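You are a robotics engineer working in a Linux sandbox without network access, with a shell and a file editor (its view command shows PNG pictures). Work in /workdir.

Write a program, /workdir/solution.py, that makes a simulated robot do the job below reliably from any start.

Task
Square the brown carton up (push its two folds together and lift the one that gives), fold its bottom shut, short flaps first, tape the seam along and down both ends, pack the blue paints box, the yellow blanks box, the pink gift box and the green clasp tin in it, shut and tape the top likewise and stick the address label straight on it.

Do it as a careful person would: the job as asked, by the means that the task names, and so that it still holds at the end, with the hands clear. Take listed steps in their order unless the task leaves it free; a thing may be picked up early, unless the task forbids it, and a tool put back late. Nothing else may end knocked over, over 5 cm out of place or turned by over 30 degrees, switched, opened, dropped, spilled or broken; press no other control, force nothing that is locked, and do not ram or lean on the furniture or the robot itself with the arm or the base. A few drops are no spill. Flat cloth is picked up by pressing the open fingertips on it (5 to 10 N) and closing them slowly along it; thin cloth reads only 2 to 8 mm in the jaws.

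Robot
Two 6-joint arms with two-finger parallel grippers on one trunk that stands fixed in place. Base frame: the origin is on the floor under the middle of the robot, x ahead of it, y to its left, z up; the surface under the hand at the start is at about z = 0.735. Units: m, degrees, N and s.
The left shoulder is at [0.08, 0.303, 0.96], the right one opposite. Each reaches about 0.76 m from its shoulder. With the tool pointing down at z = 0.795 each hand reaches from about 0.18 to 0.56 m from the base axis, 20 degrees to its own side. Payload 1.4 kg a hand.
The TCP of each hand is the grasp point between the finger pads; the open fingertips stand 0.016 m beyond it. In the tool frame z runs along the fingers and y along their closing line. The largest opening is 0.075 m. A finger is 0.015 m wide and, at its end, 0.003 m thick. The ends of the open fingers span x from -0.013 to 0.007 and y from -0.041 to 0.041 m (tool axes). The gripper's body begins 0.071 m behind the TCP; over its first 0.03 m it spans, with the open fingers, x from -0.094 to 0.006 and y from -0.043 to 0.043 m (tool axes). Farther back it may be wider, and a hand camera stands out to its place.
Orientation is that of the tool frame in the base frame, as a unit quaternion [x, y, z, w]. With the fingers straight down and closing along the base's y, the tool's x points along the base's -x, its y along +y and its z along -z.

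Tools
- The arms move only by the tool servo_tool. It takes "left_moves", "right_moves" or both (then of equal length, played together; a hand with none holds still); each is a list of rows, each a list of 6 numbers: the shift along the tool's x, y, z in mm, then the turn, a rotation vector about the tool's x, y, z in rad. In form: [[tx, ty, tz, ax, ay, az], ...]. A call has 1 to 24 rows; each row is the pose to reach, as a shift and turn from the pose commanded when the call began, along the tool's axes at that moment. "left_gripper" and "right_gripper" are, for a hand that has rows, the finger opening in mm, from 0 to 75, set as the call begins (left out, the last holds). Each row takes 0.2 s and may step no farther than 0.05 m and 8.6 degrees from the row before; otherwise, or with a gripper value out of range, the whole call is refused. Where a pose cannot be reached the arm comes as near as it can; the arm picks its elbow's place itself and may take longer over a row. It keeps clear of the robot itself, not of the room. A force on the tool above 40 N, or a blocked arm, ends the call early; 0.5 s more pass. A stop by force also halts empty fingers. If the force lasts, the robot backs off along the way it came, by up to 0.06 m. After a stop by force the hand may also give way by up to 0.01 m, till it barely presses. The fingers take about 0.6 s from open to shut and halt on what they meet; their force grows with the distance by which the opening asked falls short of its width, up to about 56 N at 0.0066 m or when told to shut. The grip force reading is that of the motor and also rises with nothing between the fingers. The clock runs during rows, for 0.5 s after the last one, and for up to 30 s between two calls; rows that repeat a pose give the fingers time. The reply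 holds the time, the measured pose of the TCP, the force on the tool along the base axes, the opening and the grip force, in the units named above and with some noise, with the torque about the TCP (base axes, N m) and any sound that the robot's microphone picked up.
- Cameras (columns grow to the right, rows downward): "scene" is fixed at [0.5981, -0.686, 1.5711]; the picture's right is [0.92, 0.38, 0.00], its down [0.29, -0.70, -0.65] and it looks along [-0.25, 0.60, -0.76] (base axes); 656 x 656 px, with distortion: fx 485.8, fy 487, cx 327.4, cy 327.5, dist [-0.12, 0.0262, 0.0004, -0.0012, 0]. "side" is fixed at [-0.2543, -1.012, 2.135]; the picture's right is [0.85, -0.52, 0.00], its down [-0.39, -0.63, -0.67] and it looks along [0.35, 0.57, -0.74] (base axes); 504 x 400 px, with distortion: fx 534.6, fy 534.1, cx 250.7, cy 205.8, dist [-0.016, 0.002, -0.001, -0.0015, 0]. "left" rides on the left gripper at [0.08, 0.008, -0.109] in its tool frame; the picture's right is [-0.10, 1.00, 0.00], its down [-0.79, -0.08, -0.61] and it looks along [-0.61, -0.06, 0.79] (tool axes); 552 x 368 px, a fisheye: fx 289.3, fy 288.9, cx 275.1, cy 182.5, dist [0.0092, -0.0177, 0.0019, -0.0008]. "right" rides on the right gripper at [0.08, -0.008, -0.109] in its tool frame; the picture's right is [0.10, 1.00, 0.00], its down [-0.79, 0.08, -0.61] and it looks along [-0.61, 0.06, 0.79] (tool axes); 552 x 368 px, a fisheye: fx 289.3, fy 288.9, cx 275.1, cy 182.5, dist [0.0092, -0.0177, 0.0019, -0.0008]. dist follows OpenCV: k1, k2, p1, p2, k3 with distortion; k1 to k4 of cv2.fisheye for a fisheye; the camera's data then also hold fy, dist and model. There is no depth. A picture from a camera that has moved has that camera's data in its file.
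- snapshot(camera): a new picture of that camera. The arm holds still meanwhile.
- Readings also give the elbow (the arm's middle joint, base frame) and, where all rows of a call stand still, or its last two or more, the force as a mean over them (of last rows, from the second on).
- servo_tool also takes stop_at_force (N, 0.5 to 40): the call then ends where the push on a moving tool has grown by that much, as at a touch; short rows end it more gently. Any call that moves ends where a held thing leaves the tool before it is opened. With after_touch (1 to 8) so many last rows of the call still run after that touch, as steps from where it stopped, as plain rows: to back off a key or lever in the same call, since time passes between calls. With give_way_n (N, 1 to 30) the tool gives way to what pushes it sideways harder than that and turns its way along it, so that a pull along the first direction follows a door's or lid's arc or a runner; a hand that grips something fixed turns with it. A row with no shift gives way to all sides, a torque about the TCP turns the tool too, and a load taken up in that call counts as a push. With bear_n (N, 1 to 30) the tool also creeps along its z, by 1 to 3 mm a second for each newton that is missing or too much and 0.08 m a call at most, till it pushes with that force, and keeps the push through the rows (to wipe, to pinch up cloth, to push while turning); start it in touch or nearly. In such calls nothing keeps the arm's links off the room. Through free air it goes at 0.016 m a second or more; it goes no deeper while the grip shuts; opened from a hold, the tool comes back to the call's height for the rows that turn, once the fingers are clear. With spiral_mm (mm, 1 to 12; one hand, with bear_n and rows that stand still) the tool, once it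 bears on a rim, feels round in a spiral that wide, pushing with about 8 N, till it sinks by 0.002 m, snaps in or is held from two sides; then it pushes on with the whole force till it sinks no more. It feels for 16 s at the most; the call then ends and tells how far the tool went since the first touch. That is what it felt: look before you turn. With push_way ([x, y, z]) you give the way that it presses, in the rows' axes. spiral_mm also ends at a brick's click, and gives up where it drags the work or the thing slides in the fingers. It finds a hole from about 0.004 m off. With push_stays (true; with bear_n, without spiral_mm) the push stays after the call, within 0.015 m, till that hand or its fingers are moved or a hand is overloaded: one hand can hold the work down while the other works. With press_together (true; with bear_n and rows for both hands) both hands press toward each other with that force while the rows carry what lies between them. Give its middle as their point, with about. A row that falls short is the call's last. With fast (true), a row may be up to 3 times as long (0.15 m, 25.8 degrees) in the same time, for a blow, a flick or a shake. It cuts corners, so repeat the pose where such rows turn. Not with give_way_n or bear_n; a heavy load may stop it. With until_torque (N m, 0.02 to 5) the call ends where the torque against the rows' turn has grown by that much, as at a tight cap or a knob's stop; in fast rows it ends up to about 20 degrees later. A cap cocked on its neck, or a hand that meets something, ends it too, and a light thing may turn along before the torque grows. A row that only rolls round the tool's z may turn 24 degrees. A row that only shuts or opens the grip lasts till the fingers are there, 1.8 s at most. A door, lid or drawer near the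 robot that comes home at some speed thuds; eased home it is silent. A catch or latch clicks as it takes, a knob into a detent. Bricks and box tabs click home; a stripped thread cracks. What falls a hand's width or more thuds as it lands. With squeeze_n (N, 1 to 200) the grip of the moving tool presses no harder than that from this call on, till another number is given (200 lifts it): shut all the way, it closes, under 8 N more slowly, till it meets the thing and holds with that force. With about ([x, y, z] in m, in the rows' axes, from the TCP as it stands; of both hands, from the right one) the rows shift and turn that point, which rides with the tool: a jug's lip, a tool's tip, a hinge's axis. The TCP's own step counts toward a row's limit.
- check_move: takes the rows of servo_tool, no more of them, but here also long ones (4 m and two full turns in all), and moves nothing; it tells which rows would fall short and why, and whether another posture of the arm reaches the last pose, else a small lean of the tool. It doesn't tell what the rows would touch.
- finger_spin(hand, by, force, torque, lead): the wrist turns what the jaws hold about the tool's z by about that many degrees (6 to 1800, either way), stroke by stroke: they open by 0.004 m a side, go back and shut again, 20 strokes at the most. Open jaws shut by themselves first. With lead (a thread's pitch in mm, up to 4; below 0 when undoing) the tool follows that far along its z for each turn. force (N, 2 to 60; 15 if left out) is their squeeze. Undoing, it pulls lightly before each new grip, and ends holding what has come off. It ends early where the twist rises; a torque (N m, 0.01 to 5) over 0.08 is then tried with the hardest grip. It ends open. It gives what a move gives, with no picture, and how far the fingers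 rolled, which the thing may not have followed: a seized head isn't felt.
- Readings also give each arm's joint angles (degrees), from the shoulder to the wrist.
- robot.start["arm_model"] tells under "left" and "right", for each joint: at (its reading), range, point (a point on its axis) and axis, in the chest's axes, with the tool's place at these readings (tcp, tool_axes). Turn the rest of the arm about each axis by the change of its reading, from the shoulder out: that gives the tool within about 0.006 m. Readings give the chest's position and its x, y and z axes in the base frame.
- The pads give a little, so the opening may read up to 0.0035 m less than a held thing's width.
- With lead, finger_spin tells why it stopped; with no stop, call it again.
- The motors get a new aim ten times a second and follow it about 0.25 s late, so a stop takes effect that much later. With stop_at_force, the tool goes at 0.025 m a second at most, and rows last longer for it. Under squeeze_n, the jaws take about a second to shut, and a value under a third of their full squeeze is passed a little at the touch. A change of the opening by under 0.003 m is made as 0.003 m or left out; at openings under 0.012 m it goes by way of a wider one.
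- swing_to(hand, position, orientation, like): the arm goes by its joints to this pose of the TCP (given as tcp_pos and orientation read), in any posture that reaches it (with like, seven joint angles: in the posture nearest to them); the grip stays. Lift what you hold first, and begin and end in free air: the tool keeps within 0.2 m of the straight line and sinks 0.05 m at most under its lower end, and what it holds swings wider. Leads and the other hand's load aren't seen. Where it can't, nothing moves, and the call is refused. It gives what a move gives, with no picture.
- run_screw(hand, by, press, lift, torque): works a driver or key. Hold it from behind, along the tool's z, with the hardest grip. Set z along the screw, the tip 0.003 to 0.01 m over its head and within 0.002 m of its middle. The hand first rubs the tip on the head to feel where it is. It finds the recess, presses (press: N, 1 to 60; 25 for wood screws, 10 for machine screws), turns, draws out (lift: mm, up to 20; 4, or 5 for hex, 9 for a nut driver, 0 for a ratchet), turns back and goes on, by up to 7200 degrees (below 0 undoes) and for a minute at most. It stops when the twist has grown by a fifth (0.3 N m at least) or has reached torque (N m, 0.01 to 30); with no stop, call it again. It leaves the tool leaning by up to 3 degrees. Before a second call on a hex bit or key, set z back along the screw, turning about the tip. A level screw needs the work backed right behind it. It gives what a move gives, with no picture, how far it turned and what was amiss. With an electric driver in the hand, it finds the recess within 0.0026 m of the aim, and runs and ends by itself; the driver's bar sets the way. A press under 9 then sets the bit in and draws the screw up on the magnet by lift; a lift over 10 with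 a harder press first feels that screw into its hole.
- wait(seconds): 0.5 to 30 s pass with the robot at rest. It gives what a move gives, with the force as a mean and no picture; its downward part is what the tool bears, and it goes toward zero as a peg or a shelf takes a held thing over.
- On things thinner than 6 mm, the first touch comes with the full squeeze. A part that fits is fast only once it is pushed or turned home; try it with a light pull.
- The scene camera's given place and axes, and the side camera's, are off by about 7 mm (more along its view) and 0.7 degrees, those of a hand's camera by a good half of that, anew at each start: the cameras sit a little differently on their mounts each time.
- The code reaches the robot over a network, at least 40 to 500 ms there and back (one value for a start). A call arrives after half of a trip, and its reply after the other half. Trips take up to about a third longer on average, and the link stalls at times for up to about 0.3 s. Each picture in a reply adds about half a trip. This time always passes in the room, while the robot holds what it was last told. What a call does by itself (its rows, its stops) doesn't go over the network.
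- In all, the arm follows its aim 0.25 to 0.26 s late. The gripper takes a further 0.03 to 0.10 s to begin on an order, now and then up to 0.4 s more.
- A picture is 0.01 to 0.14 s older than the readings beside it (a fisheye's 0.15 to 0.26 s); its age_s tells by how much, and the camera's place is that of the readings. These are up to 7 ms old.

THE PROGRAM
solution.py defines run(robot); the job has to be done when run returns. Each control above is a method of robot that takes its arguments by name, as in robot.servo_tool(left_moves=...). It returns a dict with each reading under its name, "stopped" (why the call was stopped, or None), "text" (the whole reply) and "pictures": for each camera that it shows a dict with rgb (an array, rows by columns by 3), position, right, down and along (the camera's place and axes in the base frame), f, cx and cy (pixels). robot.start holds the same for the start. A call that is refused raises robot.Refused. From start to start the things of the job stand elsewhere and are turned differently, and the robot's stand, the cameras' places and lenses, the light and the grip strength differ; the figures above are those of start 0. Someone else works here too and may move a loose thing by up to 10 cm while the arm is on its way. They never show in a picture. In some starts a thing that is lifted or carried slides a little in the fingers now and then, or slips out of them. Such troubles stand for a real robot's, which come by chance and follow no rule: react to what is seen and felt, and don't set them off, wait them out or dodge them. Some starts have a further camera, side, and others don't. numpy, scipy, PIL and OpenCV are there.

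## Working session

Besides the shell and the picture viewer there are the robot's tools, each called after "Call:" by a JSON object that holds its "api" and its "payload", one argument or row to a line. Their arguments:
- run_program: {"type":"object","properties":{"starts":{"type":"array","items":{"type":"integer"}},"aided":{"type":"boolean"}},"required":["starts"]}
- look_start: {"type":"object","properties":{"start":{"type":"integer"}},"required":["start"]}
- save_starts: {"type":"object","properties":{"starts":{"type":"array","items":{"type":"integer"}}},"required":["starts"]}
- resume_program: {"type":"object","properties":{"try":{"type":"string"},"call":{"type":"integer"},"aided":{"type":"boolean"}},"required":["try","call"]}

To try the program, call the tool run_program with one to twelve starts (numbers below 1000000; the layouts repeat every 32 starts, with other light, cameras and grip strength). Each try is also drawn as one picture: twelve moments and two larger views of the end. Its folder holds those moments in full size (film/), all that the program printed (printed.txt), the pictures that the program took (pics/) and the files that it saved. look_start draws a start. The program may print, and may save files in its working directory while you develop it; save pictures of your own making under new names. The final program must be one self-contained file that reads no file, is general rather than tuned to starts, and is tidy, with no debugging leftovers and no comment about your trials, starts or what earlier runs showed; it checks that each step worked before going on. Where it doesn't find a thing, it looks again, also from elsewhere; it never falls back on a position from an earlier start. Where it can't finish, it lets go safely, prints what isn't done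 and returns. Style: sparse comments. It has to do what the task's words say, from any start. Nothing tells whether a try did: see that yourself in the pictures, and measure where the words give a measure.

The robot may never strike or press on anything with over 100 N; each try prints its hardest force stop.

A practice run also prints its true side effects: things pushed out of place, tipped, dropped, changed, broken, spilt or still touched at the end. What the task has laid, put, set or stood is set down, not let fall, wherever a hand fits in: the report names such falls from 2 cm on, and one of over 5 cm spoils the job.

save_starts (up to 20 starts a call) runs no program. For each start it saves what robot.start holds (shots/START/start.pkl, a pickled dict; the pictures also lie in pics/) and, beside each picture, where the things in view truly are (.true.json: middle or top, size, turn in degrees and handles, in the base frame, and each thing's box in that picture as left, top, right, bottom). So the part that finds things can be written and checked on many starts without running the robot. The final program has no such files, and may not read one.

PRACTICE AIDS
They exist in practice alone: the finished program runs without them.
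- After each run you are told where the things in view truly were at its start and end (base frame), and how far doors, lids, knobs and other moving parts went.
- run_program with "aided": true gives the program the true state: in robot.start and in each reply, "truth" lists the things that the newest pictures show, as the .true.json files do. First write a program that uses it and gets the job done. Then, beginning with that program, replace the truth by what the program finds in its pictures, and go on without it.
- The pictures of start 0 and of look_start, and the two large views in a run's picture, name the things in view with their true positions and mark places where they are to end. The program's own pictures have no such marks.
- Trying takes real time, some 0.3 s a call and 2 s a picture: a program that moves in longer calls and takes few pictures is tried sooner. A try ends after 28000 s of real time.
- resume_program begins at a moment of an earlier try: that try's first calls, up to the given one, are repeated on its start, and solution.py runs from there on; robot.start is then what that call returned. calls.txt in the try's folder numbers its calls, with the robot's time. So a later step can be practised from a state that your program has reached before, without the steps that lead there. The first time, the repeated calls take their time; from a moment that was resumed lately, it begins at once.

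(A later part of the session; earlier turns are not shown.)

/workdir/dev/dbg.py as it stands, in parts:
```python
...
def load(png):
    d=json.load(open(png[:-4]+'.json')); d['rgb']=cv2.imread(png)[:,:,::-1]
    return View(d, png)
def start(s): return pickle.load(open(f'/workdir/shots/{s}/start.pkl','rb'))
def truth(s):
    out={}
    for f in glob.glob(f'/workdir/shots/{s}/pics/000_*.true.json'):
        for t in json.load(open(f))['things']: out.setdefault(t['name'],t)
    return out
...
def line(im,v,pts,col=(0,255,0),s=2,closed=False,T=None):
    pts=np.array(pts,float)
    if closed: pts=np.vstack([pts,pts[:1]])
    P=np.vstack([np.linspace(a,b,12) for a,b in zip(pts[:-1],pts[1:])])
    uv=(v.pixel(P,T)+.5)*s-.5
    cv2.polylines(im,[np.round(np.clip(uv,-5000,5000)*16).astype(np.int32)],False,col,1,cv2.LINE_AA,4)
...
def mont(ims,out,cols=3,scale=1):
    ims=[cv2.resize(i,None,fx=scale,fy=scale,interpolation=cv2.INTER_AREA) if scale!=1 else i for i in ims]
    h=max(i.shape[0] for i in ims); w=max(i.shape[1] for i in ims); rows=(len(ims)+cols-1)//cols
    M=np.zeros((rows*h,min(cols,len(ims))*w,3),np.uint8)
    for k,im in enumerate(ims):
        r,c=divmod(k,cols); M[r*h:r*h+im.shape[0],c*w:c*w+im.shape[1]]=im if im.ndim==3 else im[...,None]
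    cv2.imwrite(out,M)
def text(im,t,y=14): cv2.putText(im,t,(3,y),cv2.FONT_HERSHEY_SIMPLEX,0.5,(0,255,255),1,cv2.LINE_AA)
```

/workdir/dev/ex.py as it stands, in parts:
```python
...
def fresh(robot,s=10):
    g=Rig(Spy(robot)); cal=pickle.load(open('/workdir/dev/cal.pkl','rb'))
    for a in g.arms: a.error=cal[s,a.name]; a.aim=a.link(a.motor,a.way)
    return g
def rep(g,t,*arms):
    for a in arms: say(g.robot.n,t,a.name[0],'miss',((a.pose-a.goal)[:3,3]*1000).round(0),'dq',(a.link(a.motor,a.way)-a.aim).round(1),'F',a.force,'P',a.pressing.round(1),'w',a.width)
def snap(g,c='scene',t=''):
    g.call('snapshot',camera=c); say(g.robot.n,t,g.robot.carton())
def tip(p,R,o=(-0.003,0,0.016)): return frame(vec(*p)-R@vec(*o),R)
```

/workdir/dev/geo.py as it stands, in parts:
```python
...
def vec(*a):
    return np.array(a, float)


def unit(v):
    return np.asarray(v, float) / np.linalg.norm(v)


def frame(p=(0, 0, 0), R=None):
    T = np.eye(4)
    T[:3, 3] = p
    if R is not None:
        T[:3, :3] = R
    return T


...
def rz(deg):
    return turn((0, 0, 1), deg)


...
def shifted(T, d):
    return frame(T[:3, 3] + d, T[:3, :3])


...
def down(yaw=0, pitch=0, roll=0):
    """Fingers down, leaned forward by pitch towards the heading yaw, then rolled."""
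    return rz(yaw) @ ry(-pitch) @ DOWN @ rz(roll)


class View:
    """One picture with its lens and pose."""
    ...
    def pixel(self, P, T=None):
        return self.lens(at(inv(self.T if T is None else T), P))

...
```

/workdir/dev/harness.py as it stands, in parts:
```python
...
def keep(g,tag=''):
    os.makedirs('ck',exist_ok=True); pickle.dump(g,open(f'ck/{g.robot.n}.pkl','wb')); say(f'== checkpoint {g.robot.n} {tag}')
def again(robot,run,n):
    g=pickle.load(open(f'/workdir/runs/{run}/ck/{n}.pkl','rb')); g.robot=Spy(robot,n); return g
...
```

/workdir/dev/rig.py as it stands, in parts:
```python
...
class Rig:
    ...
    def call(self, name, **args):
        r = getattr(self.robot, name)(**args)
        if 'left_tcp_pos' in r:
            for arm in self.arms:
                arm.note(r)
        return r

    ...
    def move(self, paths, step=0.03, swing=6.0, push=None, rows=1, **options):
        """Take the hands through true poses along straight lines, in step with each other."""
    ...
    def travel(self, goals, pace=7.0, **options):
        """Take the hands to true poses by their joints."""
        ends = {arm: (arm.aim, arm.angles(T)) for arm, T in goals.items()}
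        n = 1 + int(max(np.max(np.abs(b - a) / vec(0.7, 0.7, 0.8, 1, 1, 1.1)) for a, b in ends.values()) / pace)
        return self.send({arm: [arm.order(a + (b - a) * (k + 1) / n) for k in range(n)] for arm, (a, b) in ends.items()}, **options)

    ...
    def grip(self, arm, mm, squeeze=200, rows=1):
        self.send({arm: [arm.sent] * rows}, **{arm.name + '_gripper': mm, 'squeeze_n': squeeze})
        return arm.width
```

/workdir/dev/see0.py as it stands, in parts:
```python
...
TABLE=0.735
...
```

```bash
cd /workdir; cat dev/harness.py dev/ex.py dev/dbg.py tools/last.sh tools/mont.py tools/tru.py; cat dev/see0.py
```

```text
import pickle, os, sys, time, traceback
import numpy as np
np.set_printoptions(precision=3,suppress=True,linewidth=200)
_log=None
def say(*a):
    global _log
    if _log is None: _log=open('log.txt','w')
    print(*a,file=_log,flush=True)
class Spy:
    """Counts calls, logs replies and keeps the newest truth."""
    def __init__(s,robot,n=0):
        s._r=robot; s.start=robot.start; s.Refused=robot.Refused; s.n=n; s.truth={}; s.log=[]; s._take(robot.start)
    def _take(s,r):
        for t in r.get('truth') or []: s.truth[t['name']]=dict(t,n=s.n)
    def __getattr__(s,name):
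        if name.startswith('__'): raise AttributeError(name)
        f=getattr(s._r,name)
        def g(**k):
            r=f(**k); s.n+=1; s._take(r); s.last=r
            s.log.append((s.n,name,{a:b for a,b in k.items() if not a.endswith('moves')},{a:b for a,b in r.items() if a!='pictures'}))
            extra=[l for l in r['text'].split('\n') if not l.startswith(('clock','left_','right_','chest','left joints','right joints'))]
            if name!='snapshot' and (extra or r.get('stopped')): say('  [%d]'%s.n,name,r.get('stopped'),extra)
            if name=='snapshot':
                import cv2
                os.makedirs('snaps',exist_ok=True); c=k['camera']; p=r['pictures'][c]
                pickle.dump((p,r.get('truth')),open(f'snaps/{s.n:04d}_{c}.pkl','wb')); cv2.imwrite(f'snaps/{s.n:04d}_{c}.png',p['rgb'][:,:,::-1])
            return r
        return g
    def __getstate__(s): return {}
    def __setstate__(s,d): pass
    def carton(s):
        o=[]
        for k,t in s.truth.items():
            if 'carton' in k and t['n']>=s.n-2:
                k=k.replace('brown carton','').strip()
                if 'now' in t: o.append(''.join(w[0] for w in k.split())+('k' if k.startswith('back') else '')+'=%g'%t['now'])
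                elif not k: o.append('C%s y%g t%g'%(t['centre'],t['yaw'],t['tilt']))
                else: o.append('in%s y%g'%(t['top'],t['yaw']))
        return ' '.join(sorted(o))
def keep(g,tag=''):
    os.makedirs('ck',exist_ok=True); pickle.dump(g,open(f'ck/{g.robot.n}.pkl','wb')); say(f'== checkpoint {g.robot.n} {tag}')
def again(robot,run,n):
    g=pickle.load(open(f'/workdir/runs/{run}/ck/{n}.pkl','rb')); g.robot=Spy(robot,n); return g
def guarded(f):
    def run(robot):
        t=time.time()
        try: f(robot)
        except Exception: say(traceback.format_exc()); print('EXC',traceback.format_exc()[-300:])
        say('real time',round(time.time()-t))
    return run
from rig import *; from harness import *
def fresh(robot,s=10):
    g=Rig(Spy(robot)); cal=pickle.load(open('/workdir/dev/cal.pkl','rb'))
    for a in g.arms: a.error=cal[s,a.name]; a.aim=a.link(a.motor,a.way)
    return g
def rep(g,t,*arms):
    for a in arms: say(g.robot.n,t,a.name[0],'miss',((a.pose-a.goal)[:3,3]*1000).round(0),'dq',(a.link(a.motor,a.way)-a.aim).round(1),'F',a.force,'P',a.pressing.round(1),'w',a.width)
def snap(g,c='scene',t=''):
    g.call('snapshot',camera=c); say(g.robot.n,t,g.robot.carton())
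def tip(p,R,o=(-0.003,0,0.016)): return frame(vec(*p)-R@vec(*o),R)
import json, glob, pickle, os, numpy as np, cv2
from geo import *
def load(png):
    d=json.load(open(png[:-4]+'.json')); d['rgb']=cv2.imread(png)[:,:,::-1]
    return View(d, png)
def start(s): return pickle.load(open(f'/workdir/shots/{s}/start.pkl','rb'))
def truth(s):
    out={}
    for f in glob.glob(f'/workdir/shots/{s}/pics/000_*.true.json'):
        for t in json.load(open(f))['things']: out.setdefault(t['name'],t)
    return out
def canvas(v,s=2): return cv2.resize(v.rgb[:,:,::-1],None,fx=s,fy=s,interpolation=cv2.INTER_CUBIC)
def line(im,v,pts,col=(0,255,0),s=2,closed=False,T=None):
    pts=np.array(pts,float)
    if closed: pts=np.vstack([pts,pts[:1]])
    P=np.vstack([np.linspace(a,b,12) for a,b in zip(pts[:-1],pts[1:])])
    uv=(v.pixel(P,T)+.5)*s-.5
    cv2.polylines(im,[np.round(np.clip(uv,-5000,5000)*16).astype(np.int32)],False,col,1,cv2.LINE_AA,4)
def dots(im,uv,col=(0,0,255),s=2,r=1):
    for p in np.reshape(uv,(-1,2)): cv2.circle(im,tuple(np.round(((np.clip(p,-3000,3000)+.5)*s-.5)*16).astype(int).tolist()),r*16,col,-1,cv2.LINE_AA,4)
def mont(ims,out,cols=3,scale=1):
    ims=[cv2.resize(i,None,fx=scale,fy=scale,interpolation=cv2.INTER_AREA) if scale!=1 else i for i in ims]
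    h=max(i.shape[0] for i in ims); w=max(i.shape[1] for i in ims); rows=(len(ims)+cols-1)//cols
    M=np.zeros((rows*h,min(cols,len(ims))*w,3),np.uint8)
    for k,im in enumerate(ims):
        r,c=divmod(k,cols); M[r*h:r*h+im.shape[0],c*w:c*w+im.shape[1]]=im if im.ndim==3 else im[...,None]
    cv2.imwrite(out,M)
def text(im,t,y=14): cv2.putText(im,t,(3,y),cv2.FONT_HERSHEY_SIMPLEX,0.5,(0,255,255),1,cv2.LINE_AA)
#!/bin/bash
# usage: last.sh [cols scale x0 y0 x1 y1]
cd /workdir; d=$(ls -d runs/* | sort -V | tail -1); echo $d; cat $d/log.txt | cut -c1-260 | tail -${TAIL:-60}
f=$(ls $d/snaps/*${CAM}.png 2>/dev/null | tail -${N:-12})
[ -n "$f" ] && python3 tools/mont.py v/a.png $f -c ${1:-4} -s ${2:-0.6} ${3:+-r $3 $4 $5 $6}
import sys, cv2, numpy as np
def montage(files, out, cols=4, scale=1.0, crop=None, labels=None):
    ims=[]
    for i,f in enumerate(files):
        im=cv2.imread(f) if isinstance(f,str) else f
        if im is None: continue
        if crop: im=im[crop[1]:crop[3],crop[0]:crop[2]]
        im=cv2.resize(im,None,fx=scale,fy=scale,interpolation=cv2.INTER_CUBIC if scale>1 else cv2.INTER_AREA)
        lab = labels[i] if labels else (f[-28:] if isinstance(f,str) else str(i))
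        cv2.putText(im,lab,(3,12),cv2.FONT_HERSHEY_SIMPLEX,0.4,(0,255,255),1)
        ims.append(im)
    h=max(i.shape[0] for i in ims); w=max(i.shape[1] for i in ims)
    rows=(len(ims)+cols-1)//cols
    M=np.zeros((rows*h,cols*w,3),np.uint8)
    for k,im in enumerate(ims):
        r,c=divmod(k,cols); M[r*h:r*h+im.shape[0],c*w:c*w+im.shape[1]]=im
    cv2.imwrite(out,M)
if __name__=='__main__':
    import argparse
    a=argparse.ArgumentParser(); a.add_argument('out'); a.add_argument('files',nargs='+'); a.add_argument('-c',type=int,default=4); a.add_argument('-s',type=float,default=1.0); a.add_argument('-r',type=int,nargs=4,default=None)
    x=a.parse_args(); montage(x.files,x.out,x.c,x.s,x.r)
import json,glob
def truth(s):
    out={}
    for f in glob.glob(f'shots/{s}/pics/000_*.true.json'):
        for t in json.load(open(f))['things']:
            out.setdefault(t['name'],t)
    return out
from geo import *
from scipy.optimize import least_squares, minimize
TABLE=0.735
def sample(img,uv):
    m=np.asarray(uv,np.float32).reshape(-1,1,2)
    out=np.concatenate([cv2.remap(img,m[i:i+30000],None,cv2.INTER_LINEAR,borderMode=cv2.BORDER_REPLICATE) for i in range(0,len(m),30000)])
    return out.reshape(uv.shape[:-1]+img.shape[2:])
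def prepare(v):
    c=cv2.GaussianBlur(v.rgb.astype(np.float32),(0,0),0.7)+4
    L=np.log(c); ab=np.dstack([L[...,0]-L[...,1],L[...,1]-L[...,2]]); g=c.mean(2)
    gx,gy=np.meshgrid(np.linspace(.25,.75,40),np.linspace(-.6,.65,80))
    uv=v.pixel(np.dstack([gx,gy,np.full_like(gx,TABLE)]).reshape(-1,3)); uv=uv[inside(v,uv)]
    s,l=sample(ab,uv),sample(g,uv); k=(l>80)&(np.abs(s-0.04).max(1)<0.16)
    s,l=s[k],l[k]; m=np.median(s,0)
    for r in (.08,.05,.04): k=np.abs(s-m).max(1)<r; m=np.median(s[k],0)
    v.ab=(ab-m).astype(np.float32); v.grey=g/np.median(l[k])
    t=v.ab@vec(.2,.31).astype(np.float32)/0.1361; off=np.abs(v.ab@vec(.31,-.2).astype(np.float32))/0.369
    v.card=(np.clip(t,0,1)*np.clip((1.9-t)/0.3,0,1)*np.clip((0.12-off)/0.05,0,1)*np.clip((v.grey-.25)/.15,0,1)).astype(np.float32)
    dark=((v.grey<0.45)&(t<0.6)).astype(np.uint8)
    v.dark=cv2.dilate(cv2.morphologyEx(dark,cv2.MORPH_OPEN,np.ones((7,7))),np.ones((7,7))).astype(np.float32)
    return v
def inside(v,uv,m=3): return (uv[...,0]>m)&(uv[...,0]<v.w-1-m)&(uv[...,1]>m)&(uv[...,1]<v.h-1-m)
def seg(a,b,inward,kind,gap=0.008,trim=0.004):
    a,b=vec(*a),vec(*b); L=np.linalg.norm(b-a); u=(b-a)/L
    s=np.linspace(trim,L-trim,max(2,int(L/gap)))
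    return [(a+u*t,u,vec(*inward),kind) for t in s]
def pack(items): return [np.array(x) for x in zip(*items)]
def search(v,T,P,U,I,kind,reach):
    uv=v.pixel(P,T); t=v.pixel(P+U*1e-3,T)-uv; n=np.c_[t[:,1],-t[:,0]]/np.linalg.norm(t,axis=1,keepdims=True)
    n*=np.where(((v.pixel(P+I*1e-3,T)-uv)*n).sum(1)>0,-1,1)[:,None]
    s=np.arange(-reach-2,reach+2.01,0.5); line=uv[:,None]+n[:,None]*s[None,:,None]
    c,g=sample(v.card,line),sample(v.grey,line)
    step=(c[:,:-8]*.5+c[:,2:-6]*.5-c[:,6:-2]*.5-c[:,8:]*.5)
    cg=c*g; step=0.5*step+0.5*(cg[:,2:-6]-cg[:,6:-2])/np.maximum(cg.max(1,keepdims=True),.4)
    dip=(np.minimum(g[:,:-8],g[:,8:])-g[:,4:-4])/np.maximum(g[:,:-8],.2)
    sc=np.where(kind[:,None]==0,step,dip*np.where(kind==1,2,8)[:,None]); s=s[4:-4]
    k=np.argmax(sc*(1-0.3*(s/reach)**2),1); i=np.arange(len(k)); k1=np.clip(k,1,len(s)-2)
    a,b,d=sc[i,k1-1],sc[i,k1],sc[i,k1+1]; off=np.clip(.5*(a-d)/np.minimum(a-2*b+d,-1e-6),-1,1)*.5
    hit=uv+n*(s[k1]+off)[:,None]
    ok=(k==k1)&(b>0.3)&inside(v,hit)&(sample(v.dark,hit)<0.1)
    return hit,n,ok
def flat_edges():
    z=lambda y:0.0128 if y<0.035 else 0.0128-(y-0.035)/0.15*0.0058
    P=lambda x,y:(x,y,z(y)); E=[]
    for s in (-1,1):
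        E+=seg(P(s*.127,-.182),P(s*.127,.032),(-s,0,0),0)+seg(P(s*.123,.038),P(s*.123,.182),(-s,0,0),0)
        E+=seg(P(s*.051,-.182),P(s*.127,-.182),(0,1,0),0)+seg(P(s*.051,.182),P(s*.123,.182),(0,-1,0),0)
        E+=seg(P(s*.055,.035),P(s*.123,.035),(0,1,0),1,0.004)
        E+=seg(P(s*.051,-.182),P(s*.051,.032),(1,0,0),2)+seg(P(s*.047,.038),P(s*.047,.182),(1,0,0),2)
    E+=seg(P(-.051,-.185),P(.051,-.185),(0,1,0),0)+seg(P(-.047,.185),P(.047,.185),(0,-1,0),0)
    return pack(E)
def coarse(v,C):
    gx,gy=np.meshgrid(np.linspace(-.16,.16,33),np.linspace(-.22,.22,45)); P=np.c_[gx.ravel(),gy.ravel(),np.full(gx.size,.01)]
    w=np.where((np.abs(P[:,0])<.125)&(np.abs(P[:,1])<.185),1.,-1.); P=at(C,P)
    img=(v.card*2-1)*(1-v.dark); x=np.zeros(3)
    for sig in (8,3):
        b=cv2.GaussianBlur(img,(0,0),sig)
        def cost(x):
            uv=v.pixel(P,v.T@twist(np.r_[0,0,0,x])); return -(sample(b,uv)*w*inside(v,uv)).sum()
        x=minimize(cost,x,method='Nelder-Mead',options=dict(initial_simplex=x+np.vstack([np.zeros(3),np.eye(3)*.04]),xatol=1e-3,fatol=.1)).x
    return np.r_[0,0,0,x]
def locate(v,C):
    P,U,I,K=flat_edges(); P=at(C,P); U=U@C[:3,:3].T; I=I@C[:3,:3].T
    x=coarse(v,C)
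    for reach in (14,9,6,4,3,3):
        hit,n,ok=search(v,v.T@twist(x),P,U,I,K,reach)
        if reach>5: ok&=K<2
        f=lambda x:np.r_[((v.pixel(P[ok],v.T@twist(x))-hit[ok])*n[ok]).sum(1),x[:3]/0.03]
        r=least_squares(f,x,loss='soft_l1' if reach>5 else 'cauchy',f_scale=max(.6,reach/6)); x=r.x
    return v.T@twist(x),hit[ok],np.median(np.abs(f(x))),P,r.jac
```

View /workdir/shots/10/pics/000_scene.png

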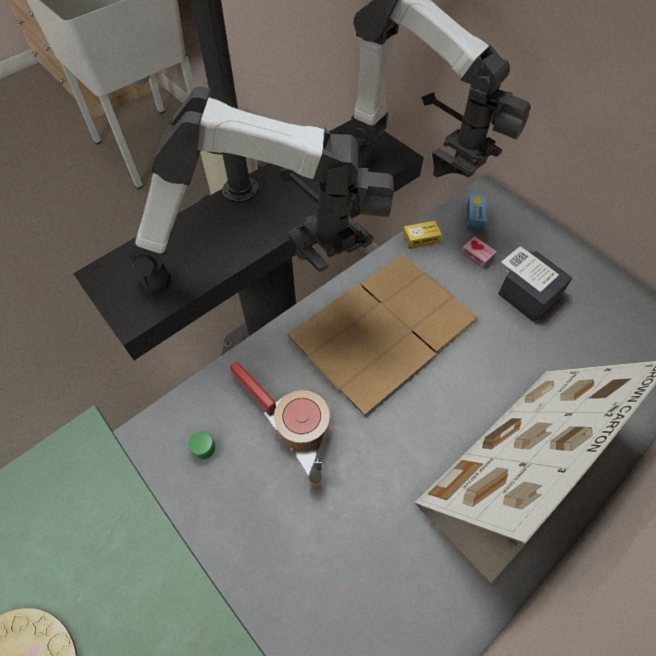

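```bash
cd /workdir; tools/last.sh 2 1; ls runs/008_start10 runs/008_start10/*/; python3 -c "
import json,glob
for f in glob.glob('shots/10/pics/000_scene.true.json'):
    d=json.load(open(f))
    for k in d: 
        if k!='things': print(k,d[k])
    for t in d['things']: print(t)
"
```

```text
runs/008_start10
  [5] servo_tool stopped in row 10 (right hand): the arm was blocked; the commanded pose is now the measured one ['stops so far: 1', 'stopped in row 10 (right hand): the arm was blocked; the commanded pose is now the measured one']
  [6] wait None ['stops so far: 1']
6 (-5, 0.738, 0.0) l miss [ 0.  1. -0.] dq [ 0.1  0.   0.  -0.1  0.1  0. ] F [0.1 2.9 0.2] P [ 0.  -0.1 -0.2] w 0.0
6 (-5, 0.738, 0.0) r miss [ 0. -2.  0.] dq [-0.1  0.   0.   0.1 -0.3  0. ] F [ 0.2 -1.8  0.1] P [-0.   0.4 -0.5] w 0.0
7  C[0.412, 0.121, 0.737] y-89 t0 bbfk=0 btfk=0 bwk=177.7 ftf=0 in[0.367, 0.12, 0.813] y-89 lbf=0 ltf=0 lw=2.3 rbf=-0 rw=2.3
== checkpoint 7 
  [8] servo_tool None ['stops so far: 1']
  [9] servo_tool None ['stops so far: 1']
  [10] servo_tool None ['stops so far: 1']
  [11] servo_tool None ['stops so far: 1']
  [12] servo_tool None ['stops so far: 1']
  [13] servo_tool stopped in row 10 (right hand): the arm was blocked (hand on something outside); the commanded pose is now the measured one ['stops so far: 2', 'stopped in row 10 (right hand): the arm was blocked (hand on something outside); the commanded po
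  [14] wait None ['stops so far: 2']
14 (-5, 0.738, 0.02) l miss [ 0.  2. -0.] dq [ 0.2  0.   0.  -0.1  0.2  0. ] F [-0.4  2.3  0.8] P [ 0.1 -0.7 -0.7] w 0.0
14 (-5, 0.738, 0.02) r miss [ 1. -4.  0.] dq [-0.2  0.   0.   0.1 -0.9 -0.1] F [-1.3 -3.3  0.2] P [-0.   0.7 -0.7] w 0.0
15  C[0.415, 0.124, 0.743] y-86 t3 bbfk=0 bwk=170.4 ftf=0 in[0.37, 0.125, 0.819] y-86 lbf=0 ltf=0 lw=9.6 rbf=-0 rw=9.6
== checkpoint 15 
real time 22
runs/008_start10:
calls.txt
ck
film
film.png
log.txt
pics
printed.txt
snaps
solution.py

runs/008_start10/ck/:
15.pkl
7.pkl

runs/008_start10/film/:
00_0s.png
01_0s.png
02_6s.png
03_6s.png
04_12s.png
05_12s.png
06_17s.png
07_17s.png
08_23s.png
09_23s.png
10_26s.png
11_26s.png

runs/008_start10/pics/:
000_left.json
000_left.png
000_right.json
000_right.png
000_scene.json
000_scene.png
000_side.json
000_side.png
009_right.json
009_right.png
019_right.json
019_right.png

runs/008_start10/snaps/:
0007_right.pkl
0007_right.png
0015_right.pkl
0015_right.png
time_s 0.0
{'name': 'brown carton', 'centre': [0.423, 0.124, 0.737], 'size': [0.22, 0.101, 0.004], 'yaw': -90.0, 'tilt': 0, 'foot_top_z': [0.735, 0.738]}
{'name': 'blue paints box', 'centre': [0.332, 0.482, 0.754], 'size': [0.095, 0.045, 0.038], 'yaw': -51.0, 'tilt': 0, 'foot_top_z': [0.735, 0.773], 'box': [465, 195, 487, 232]}
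{'name': 'brown carton inside', 'top': [0.378, 0.124, 0.813], 'size': [0.208, 0.138], 'yaw': -90.0}
{'name': 'yellow blanks box', 'centre': [0.291, 0.311, 0.752], 'size': [0.085, 0.05, 0.034], 'yaw': 64.0, 'tilt': 0, 'foot_top_z': [0.735, 0.769], 'box': [402, 220, 442, 249]}
{'name': 'pink gift box', 'centre': [0.424, 0.381, 0.749], 'size': [0.07, 0.05, 0.028], 'yaw': 3.0, 'tilt': 0, 'foot_top_z': [0.735, 0.763], 'box': [461, 236, 497, 269]}
{'name': 'green clasp tin', 'centre': [0.391, -0.422, 0.752], 'size': [0.047, 0.047, 0.034], 'yaw': -113.0, 'tilt': 0, 'foot_top_z': [0.735, 0.769], 'box': [188, 432, 215, 459]}
{'name': 'address label', 'centre': [0.558, 0.384, 0.81], 'size': [0.076, 0.114, 0.0], 'yaw': -90.0, 'tilt': 0, 'foot_top_z': [0.809, 0.811], 'box': [501, 246, 559, 292]}
{'name': 'brown carton back bottom flap', 'centre': [0.334, -0.026, 0.746], 'handles': [[0.304, -0.062, 0.746]], 'moves': 'turns', 'axis': [0.0, -1.0, 0.0], 'pivot': [0.372, -0.026, 0.746], 'now': 0.0, 'shut_open': [90.0, 0.0], 'box': [288, 284, 380, 357]}
{'name': 'brown carton back wall', 'centre': [0.423, -0.026, 0.746], 'moves': 'turns', 'axis': [-1.0, 0.0, 0.0], 'pivot': [0.423, -0.136, 0.744], 'now': 178.0, 'shut_open': [90.0, 0.0], 'box': [307, 303, 412, 390]}
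{'name': 'brown carton right wall', 'centre': [0.423, -0.061, 0.739], 'moves': 'turns', 'axis': [-1.0, 0.0, 0.0], 'pivot': [0.423, 0.014, 0.738], 'now': 2.0, 'shut_open': [90.0, 0.0], 'box': [308, 359, 338, 390]}
{'name': 'brown carton front bottom flap', 'centre': [0.334, 0.124, 0.737], 'handles': [[0.304, 0.16, 0.737]], 'moves': 'turns', 'axis': [0.0, 1.0, 0.0], 'pivot': [0.372, 0.124, 0.737], 'now': 0.0, 'shut_open': [90.0, 0.0], 'box': [359, 255, 402, 303]}
{'name': 'brown carton left bottom flap', 'centre': [0.338, 0.159, 0.743], 'handles': [[0.308, 0.135, 0.744]], 'moves': 'turns', 'axis': [0.0, -1.0, 0.03], 'pivot': [0.376, 0.159, 0.743], 'now': 0.0, 'shut_open': [90.0, 0.0], 'box': [361, 255, 424, 303]}
{'name': 'brown carton back top flap', 'centre': [0.512, -0.026, 0.746], 'handles': [[0.542, -0.026, 0.746]], 'moves': 'turns', 'axis': [0.0, 1.0, 0.0], 'pivot': [0.474, -0.026, 0.746], 'now': 0.0, 'shut_open': [90.0, 0.0], 'box': [340, 332, 436, 415]}
{'name': 'brown carton left wall', 'centre': [0.423, 0.159, 0.743], 'moves': 'turns', 'axis': [-1.0, 0.0, 0.0], 'pivot': [0.423, 0.084, 0.744], 'now': 2.0, 'shut_open': [90.0, 0.0], 'box': [382, 272, 454, 330]}
{'name': 'red tape gun', 'centre': [0.446, -0.252, 0.764], 'size': [0.307, 0.125, 0.058], 'yaw': 2.0, 'tilt': 0, 'foot_top_z': [0.735, 0.793], 'handles': [[0.354, -0.273, 0.764]], 'box': [230, 361, 330, 489]}
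{'name': 'brown carton front top flap', 'centre': [0.512, 0.124, 0.737], 'handles': [[0.542, 0.124, 0.737]], 'moves': 'turns', 'axis': [0.0, -1.0, 0.0], 'pivot': [0.474, 0.124, 0.737], 'now': 0.0, 'shut_open': [90.0, 0.0], 'box': [412, 318, 478, 374]}
```

```bash
cd /workdir; sed -i "s/'left joints','right joints'))/'left joints','right joints','stops so far','stopped in row'))/" dev/harness.py
cat > solution.py <<'E'
import sys; sys.path.insert(0,'/workdir/dev')
from ex import *
@guarded
def run(robot):
    g=again(robot,'008_start10',15); L,R=g.arms
    RL=rx(-42)@down(0)
    TL=tip((0.423,0.237,0.737),RL)
    def arc(a,pitch=0):
        c=vec(0.415,0.014-0.15*np.cos(np.radians(a)),0.7385+0.15*np.sin(np.radians(a)))
        return tip(c+vec(0,-0.002,-0.015),rx(min(20,a/2-5))@down(10,min(20,a/4)))
    g.move({L:TL,R:arc(10)},push={L:vec(0,-3,-3),R:vec(0,6,0)},rows=2)
    last=10
    for a in (45,90,120):
        g.move({L:TL,R:[arc(x) for x in np.arange(last+5,a+1,5)]},push={R:vec(0,1,0)}); rep(g,a,L,R); snap(g); 
        if a>50:
            keep(g)
            g.move({R:[arc(x) for x in np.arange(a-5,a-61,-5)]},push={R:vec(0,0,0)}); snap(g,t='released'); g.call('wait',seconds=5); snap(g,t='5s')
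            last=a-60
        else: last=a
    keep(g)
E
```

```text
(no output)
```

Call:
{"api": "resume_program", "payload": {
  "try": "008_start10",
  "call": 15,
  "aided": true
}}

```text
start 10: the program ran to its end; ended at 56 s after 15 calls; force stops 0; side effects: order right is still touched; order left is still touched; picture: runs/009_start10/film.png
truly, at the start (base frame, m): brown carton middle [0.423, 0.124, 0.737], turned -90.0 degrees; blue paints box middle [0.332, 0.482, 0.754], turned -51.0 degrees; brown carton inside top [0.378, 0.124, 0.813], turned -90.0 degrees; yellow blanks box middle [0.291, 0.311, 0.752], turned 64.0 degrees; pink gift box middle [0.424, 0.381, 0.749], turned 3.0 degrees; green clasp tin middle [0.391, -0.422, 0.752], turned -113.0 degrees; address label middle [0.558, 0.384, 0.81], turned -90.0 degrees; brown carton back bottom flap middle [0.334, -0.026, 0.746], turned to 0.0 degrees (shut 90.0, open 0.0); brown carton back wall middle [0.423, -0.026, 0.746], turned to 178.0 degrees (shut 90.0, open 0.0); brown carton right wall middle [0.423, -0.061, 0.739], turned to 2.0 degrees (shut 90.0, open 0.0); brown carton front bottom flap middle [0.334, 0.124, 0.737], turned to 0.0 degrees (shut 90.0, open 0.0); brown carton left bottom flap middle [0.338, 0.159, 0.743], turned to 0.0 degrees (shut 90.0, open 0.0); brown carton back top flap middle [0.512, -0.026, 0.746], turned to 0.0 degrees (shut 90.0, open 0.0); brown carton left wall middle [0.423, 0.159, 0.743], turned to 2.0 degrees (shut 90.0, open 0.0); red tape gun middle [0.446, -0.252, 0.764], turned 2.0 degrees; brown carton front top flap middle [0.512, 0.124, 0.737], turned to 0.0 degrees (shut 90.0, open 0.0)
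truly, at the end (base frame, m): brown carton middle [0.402, 0.115, 0.738], turned -91.0 degrees; blue paints box middle [0.332, 0.482, 0.754], turned -51.0 degrees; brown carton inside top [0.357, 0.115, 0.814], turned -91.0 degrees; yellow blanks box middle [0.291, 0.311, 0.752], turned 64.0 degrees; pink gift box middle [0.424, 0.381, 0.749], turned 3.0 degrees; green clasp tin middle [0.391, -0.422, 0.752], turned -113.0 degrees; address label middle [0.558, 0.384, 0.81], turned -90.0 degrees; brown carton right wall middle [0.4, -0.03, 0.805], turned to 64.4 degrees (shut 90.0, open 0.0); brown carton left wall middle [0.403, 0.194, 0.809], turned to 64.4 degrees (shut 90.0, open 0.0); brown carton left top flap middle [0.488, 0.192, 0.808], turned to 1.4 degrees (shut 90.0, open 0.0); brown carton right top flap middle [0.485, -0.031, 0.805], turned to -0.0 degrees (shut 90.0, open 0.0); brown carton right bottom flap middle [0.315, -0.029, 0.805], turned to -0.0 degrees (shut 90.0, open 0.0); brown carton back wall middle [0.401, 0.049, 0.876], turned to 115.6 degrees (shut 90.0, open 0.0); brown carton left bottom flap middle [0.318, 0.195, 0.809], turned to 0.0 degrees (shut 90.0, open 0.0); brown carton front top flap middle [0.49, 0.114, 0.738], turned to 0.0 degrees (shut 90.0, open 0.0); brown carton back top flap middle [0.49, 0.048, 0.876], turned to 0.0 degrees (shut 90.0, open 0.0)
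truly, parts that move: brown carton back bottom flap turns from 90 (shut) to 0 (open) degrees: 0 at the start, 0 to 0 on the way, 0 at the end; brown carton back wall turns from 90 (shut) to 0 (open) degrees: 178 at the start, 65.8 to 178 on the way, 115.6 at the end; brown carton right wall turns from 90 (shut) to 0 (open) degrees: 2 at the start, 2 to 114.2 on the way, 64.4 at the end; brown carton front bottom flap turns from 90 (shut) to 0 (open) degrees: 0 at the start, 0 to 1.3 on the way, 1.3 at the end; brown carton left bottom flap turns from 90 (shut) to 0 (open) degrees: 0 at the start, 0 to 0 on the way, 0 at the end; brown carton back top flap turns from 90 (shut) to 0 (open) degrees: 0 at the start, 0 to 0 on the way, 0 at the end; brown carton left wall turns from 90 (shut) to 0 (open) degrees: 2 at the start, 2 to 114.2 on the way, 64.4 at the end; brown carton front top flap turns from 90 (shut) to 0 (open) degrees: 0 at the start, 0 to 0 on the way, 0 at the end
```

```bash
cd /workdir; tools/last.sh 4 0.8 200 100 560 460
```

```text
runs/009_start10
17 45 l miss [-1.  6. -2.] dq [ 0.3  0.1 -0.5  0.9  1.2  2.1] F [-3.1  4.9  2.5] P [ 0.5 -4.3 -3.2] w 0.0
17 45 r miss [  1. -27. -14.] dq [-1.1  0.9  0.8  1.3 -6.6  0.7] F [ 4.9 -7.4  1. ] P [-1.8  4.8  4.7] w 0.0
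18  C[0.408, 0.13, 0.754] y-89 t9 bbfk=0 btfk=0 bwk=170.8 ftf=0 in[0.363, 0.141, 0.83] y-89 lbf=0 ltf=0 lw=9.2 rbf=-0 rtf=-0 rw=9.2
19 90 l miss [-1.  5. -3.] dq [ 0.3  0.4 -0.5  0.8  1.   2.3] F [-2.1  3.8  2.8] P [ 0.5 -4.2 -3.1] w 0.0
19 90 r miss [ 2. -2. -6.] dq [-0.1  0.8 -0.  -0.2 -1.1  1.7] F [-3.7 -5.7  0.7] P [-1.2  0.2  2.4] w 0.0
20  C[0.407, 0.127, 0.748] y-90 t5 bbfk=0 btfk=0 bwk=98.1 ftf=0 in[0.361, 0.133, 0.824] y-90 lbf=0 ltf=0 lw=81.9 rbf=-0 rtf=-0 rw=81.9
== checkpoint 20 
22 released C[0.407, 0.117, 0.738] y-89 t1 btfk=0 bwk=144.4 ftf=0 in[0.363, 0.116, 0.815] y-89 lbf=0 ltf=0 lw=35.6 rbf=-0 rtf=-0 rw=35.6
24 5s C[0.407, 0.117, 0.738] y-89 t0 bwk=144.5 ftf=0 in[0.362, 0.115, 0.814] y-89 lbf=0 ltf=0 lw=35.5 rbf=-0 rtf=-0 rw=35.5
25 120 l miss [ 0.  4. -1.] dq [ 0.8  0.7 -0.6  0.7 -1.1  2.3] F [-1.7  7.1  0. ] P [-0.2 -5.6 -5.7] w 0.0
25 120 r miss [ -1. -35. -13.] dq [-1.4  0.2  0.2  6.4 -3.9 -0.1] F [ -4.6 -11.3   2.2] P [ 0.7  7.2 -1.6] w 0.0
26  C[0.404, 0.121, 0.741] y-91 t2 bwk=65.8 fbf=1.3 ftf=0 in[0.357, 0.12, 0.816] y-91 lbf=0 ltf=3.8 lw=114.2 rbf=-0 rtf=-0 rw=114.2
== checkpoint 26 
28 released C[0.402, 0.115, 0.738] y-91 t0 btfk=0 bwk=115.5 fbf=1.3 ftf=0 in[0.357, 0.115, 0.814] y-91 lbf=0 ltf=1.4 lw=64.5 rbf=-0 rtf=-0 rw=64.5
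30 5s C[0.402, 0.115, 0.738] y-91 t0 btfk=0 bwk=115.6 ftf=0 in[0.357, 0.115, 0.814] y-91 lbf=0 ltf=1.4 lw=64.4 rbf=-0 rtf=-0 rw=64.4
== checkpoint 30 
real time 33
```

View /workdir/v/a.png

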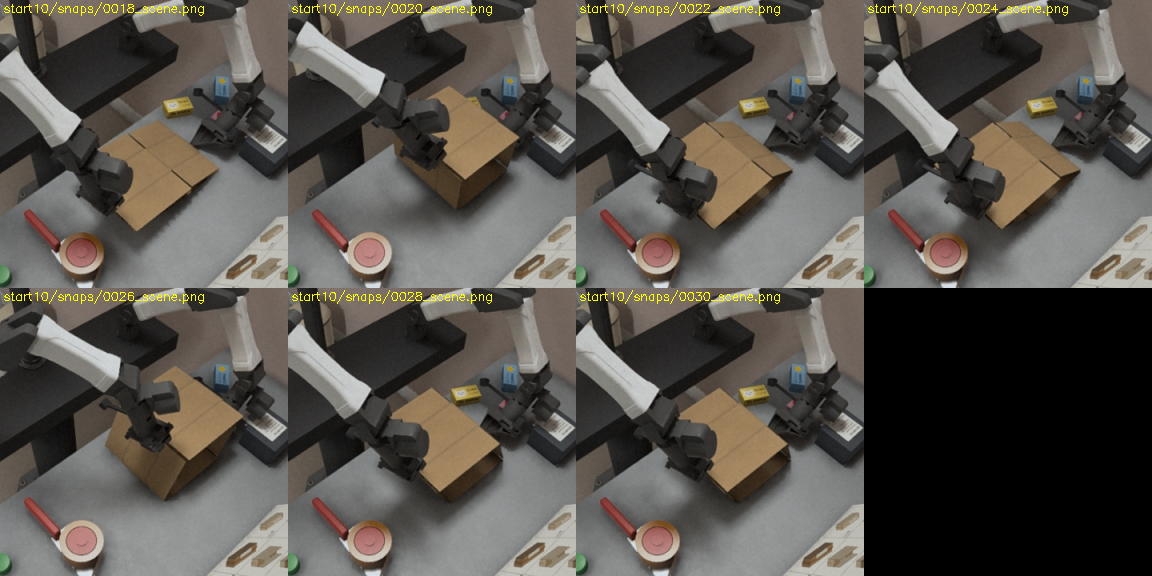

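```bash
cd /workdir; cat > tools/maps.py <<'E'
import sys; sys.path.insert(0,'/workdir/dev')
from dbg import *
from see0 import *
ims=[]
for s in range(int(sys.argv[1]),int(sys.argv[2])):
    st=start(s); 
    gx,gy=np.meshgrid(np.linspace(.95,.1,213),np.linspace(.75,-.75,376),indexing='ij')
    acc=[]
    for c in ('side','scene'):
        v=View(st['pictures'][c]); uv=v.pixel(np.dstack([gx,gy,np.full_like(gx,TABLE)]))
        acc.append(cv2.remap(v.rgb[:,:,::-1],uv.astype(np.float32),None,cv2.INTER_LINEAR))
    im=acc[1].copy()
    px=lambda p:(int((.75-p[1])*250),int((.95-p[0])*250))
    for n,t in truth(s).items():
        if 'size' in t and 'centre' in t:
            c=vec(*t['centre']); R=rz(t['yaw']); a,b=t['size'][:2]
            if n=='brown carton': c=c+R@vec(0.075,0,0); a,b=.37,.254
            P=[px(c+R@vec(i*a/2,j*b/2,0)) for i,j in ((1,1),(1,-1),(-1,-1),(-1,1))]
            cv2.polylines(im,[np.array(P)],True,(0,255,0),1,cv2.LINE_AA)
    for x in (.2,.4,.6,.8): cv2.line(im,px((x,.75)),px((x,.72)),(255,255,0)); cv2.line(im,px((x,.01)),px((x,-.01)),(255,255,0))
    text(im,str(s)); ims.append(im)
mont(ims,'v/a.png',4)
E
python3 tools/maps.py 0 16; cp v/a.png v/b.png; python3 tools/maps.py 16 32
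```

```text
(no output)
```

View /workdir/v/b.png

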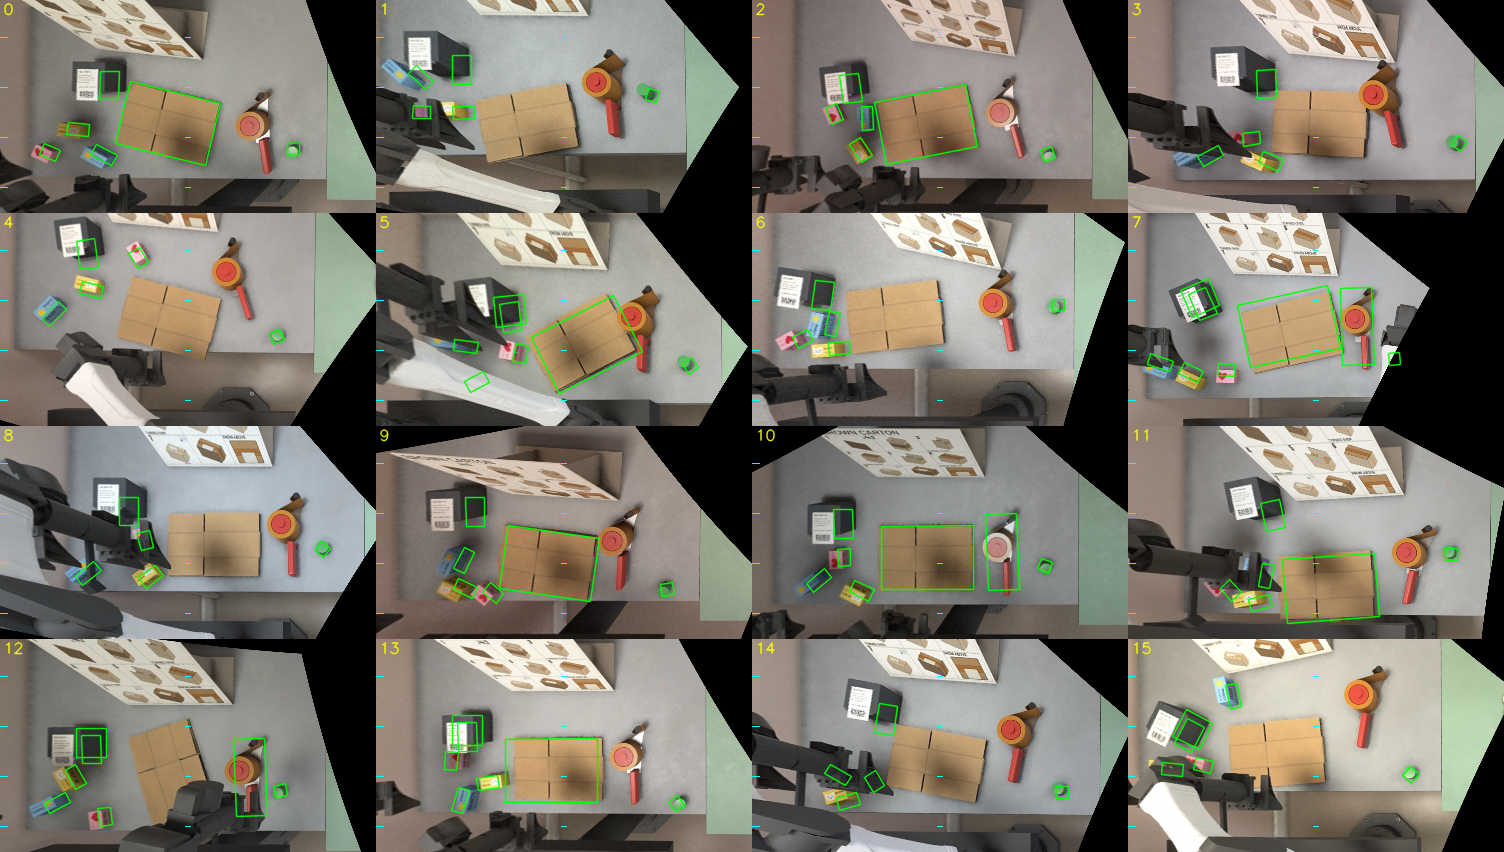

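View /workdir/v/a.png

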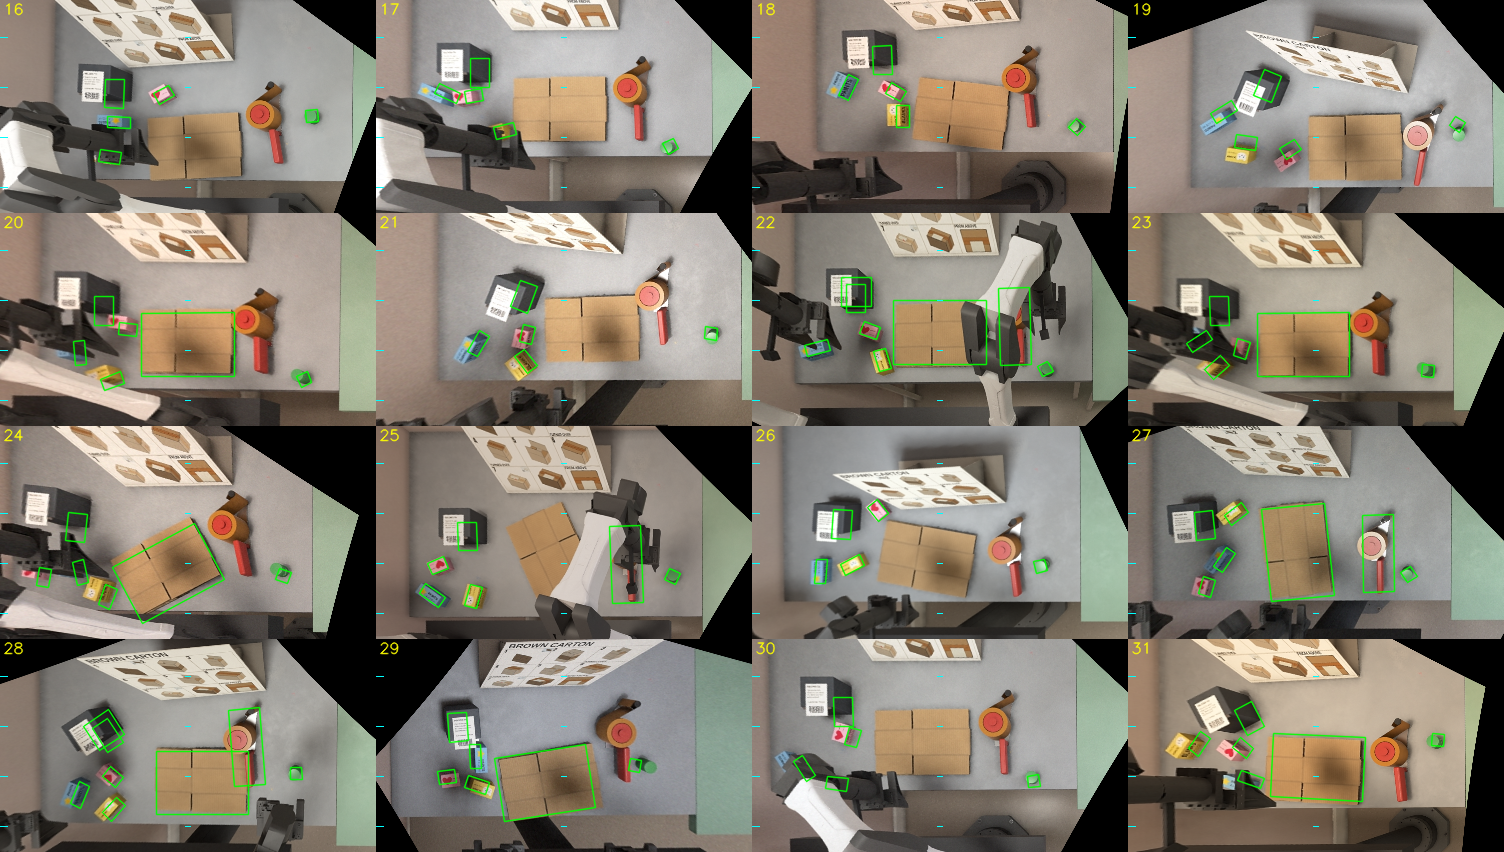

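```bash
cd /workdir; cat >> dev/ex.py <<'E'
ROLLER=vec(0.14,-0.05,0)
def gun_at(P,s,beta):
    sv=rz(s)@vec(1,0,0); b=np.radians(beta); X=-(np.cos(b)*sv+np.sin(b)*vec(0,0,1)); Z=-np.cross(sv,(0,0,1)); R=np.column_stack([X,np.cross(Z,X),Z])
    return frame(vec(*P)-R@ROLLER,R)
def aimcam(arm,eye,target,best=True):
    side=arm.side; M=frame((0.08,0.008*side,-0.109),Rot.from_matrix(np.column_stack([(-.1*side,1,0),(-.79,-.08*side,-.61),(-.61,-.06*side,.79)])).as_matrix())
    z=unit(vec(*target)-vec(*eye)); x=unit(np.cross(z,(0.001,0,1))); c=[frame(eye,np.column_stack([x,np.cross(z,x),z])@rz(r))@inv(M) for r in range(-180,180,15)]
    return c
def tr(g,n):
    t=g.robot.truth.get(n); say(g.robot.n,n,{k:v for k,v in t.items() if k not in('name','box')} if t else None)
E
cat > solution.py <<'E'
import sys; sys.path.insert(0,'/workdir/dev')
from ex import *
@guarded
def run(robot):
    g=fresh(robot); L,R=g.arms
    G=frame((0.446,-0.252,0.764),rz(2))
    N=frame((-0.088,-0.021,-0.006),down(0)); V=frame((-0.052,-0.021,-0.006),down(180))
    up=lambda T,h:shifted(T,(0,0,h))
    g.travel({R:up(G@N,.1)},right_gripper=55); snap(g,'right'); g.move({R:G@N},step=.02); snap(g,'right'); say('w',g.grip(R,0,rows=4))
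    g.move({R:up(G@N,.08)},step=.02); rep(g,'lift',R); snap(g); tr(g,'red tape gun'); snap(g,'right')
    P=frame((0.53,-0.35,0.764),rz(-82))
    g.move({R:[up(P@N,.08)]},step=.02); g.move({R:up(P@N,.004)},step=.015); g.grip(R,55,rows=3); g.move({R:up(P@N,.1)}); snap(g); tr(g,'red tape gun')
    t=g.robot.truth['red tape gun']; P=frame(t['centre'],rz(t['yaw']))
    g.travel({R:up(P@V,.1)}); g.move({R:P@V},step=.02); snap(g,'right'); say('w',g.grip(R,0,rows=4))
    g.move({R:up(P@V,.1)},step=.02); rep(g,'lift',R); snap(g); tr(g,'red tape gun'); keep(g)
    g.travel({R:gun_at((0.47,-0.05,0.87),115,65)@V},pace=4); rep(g,'up',R); snap(g); tr(g,'red tape gun'); snap(g,'right'); keep(g)
E
```

```text
(no output)
```

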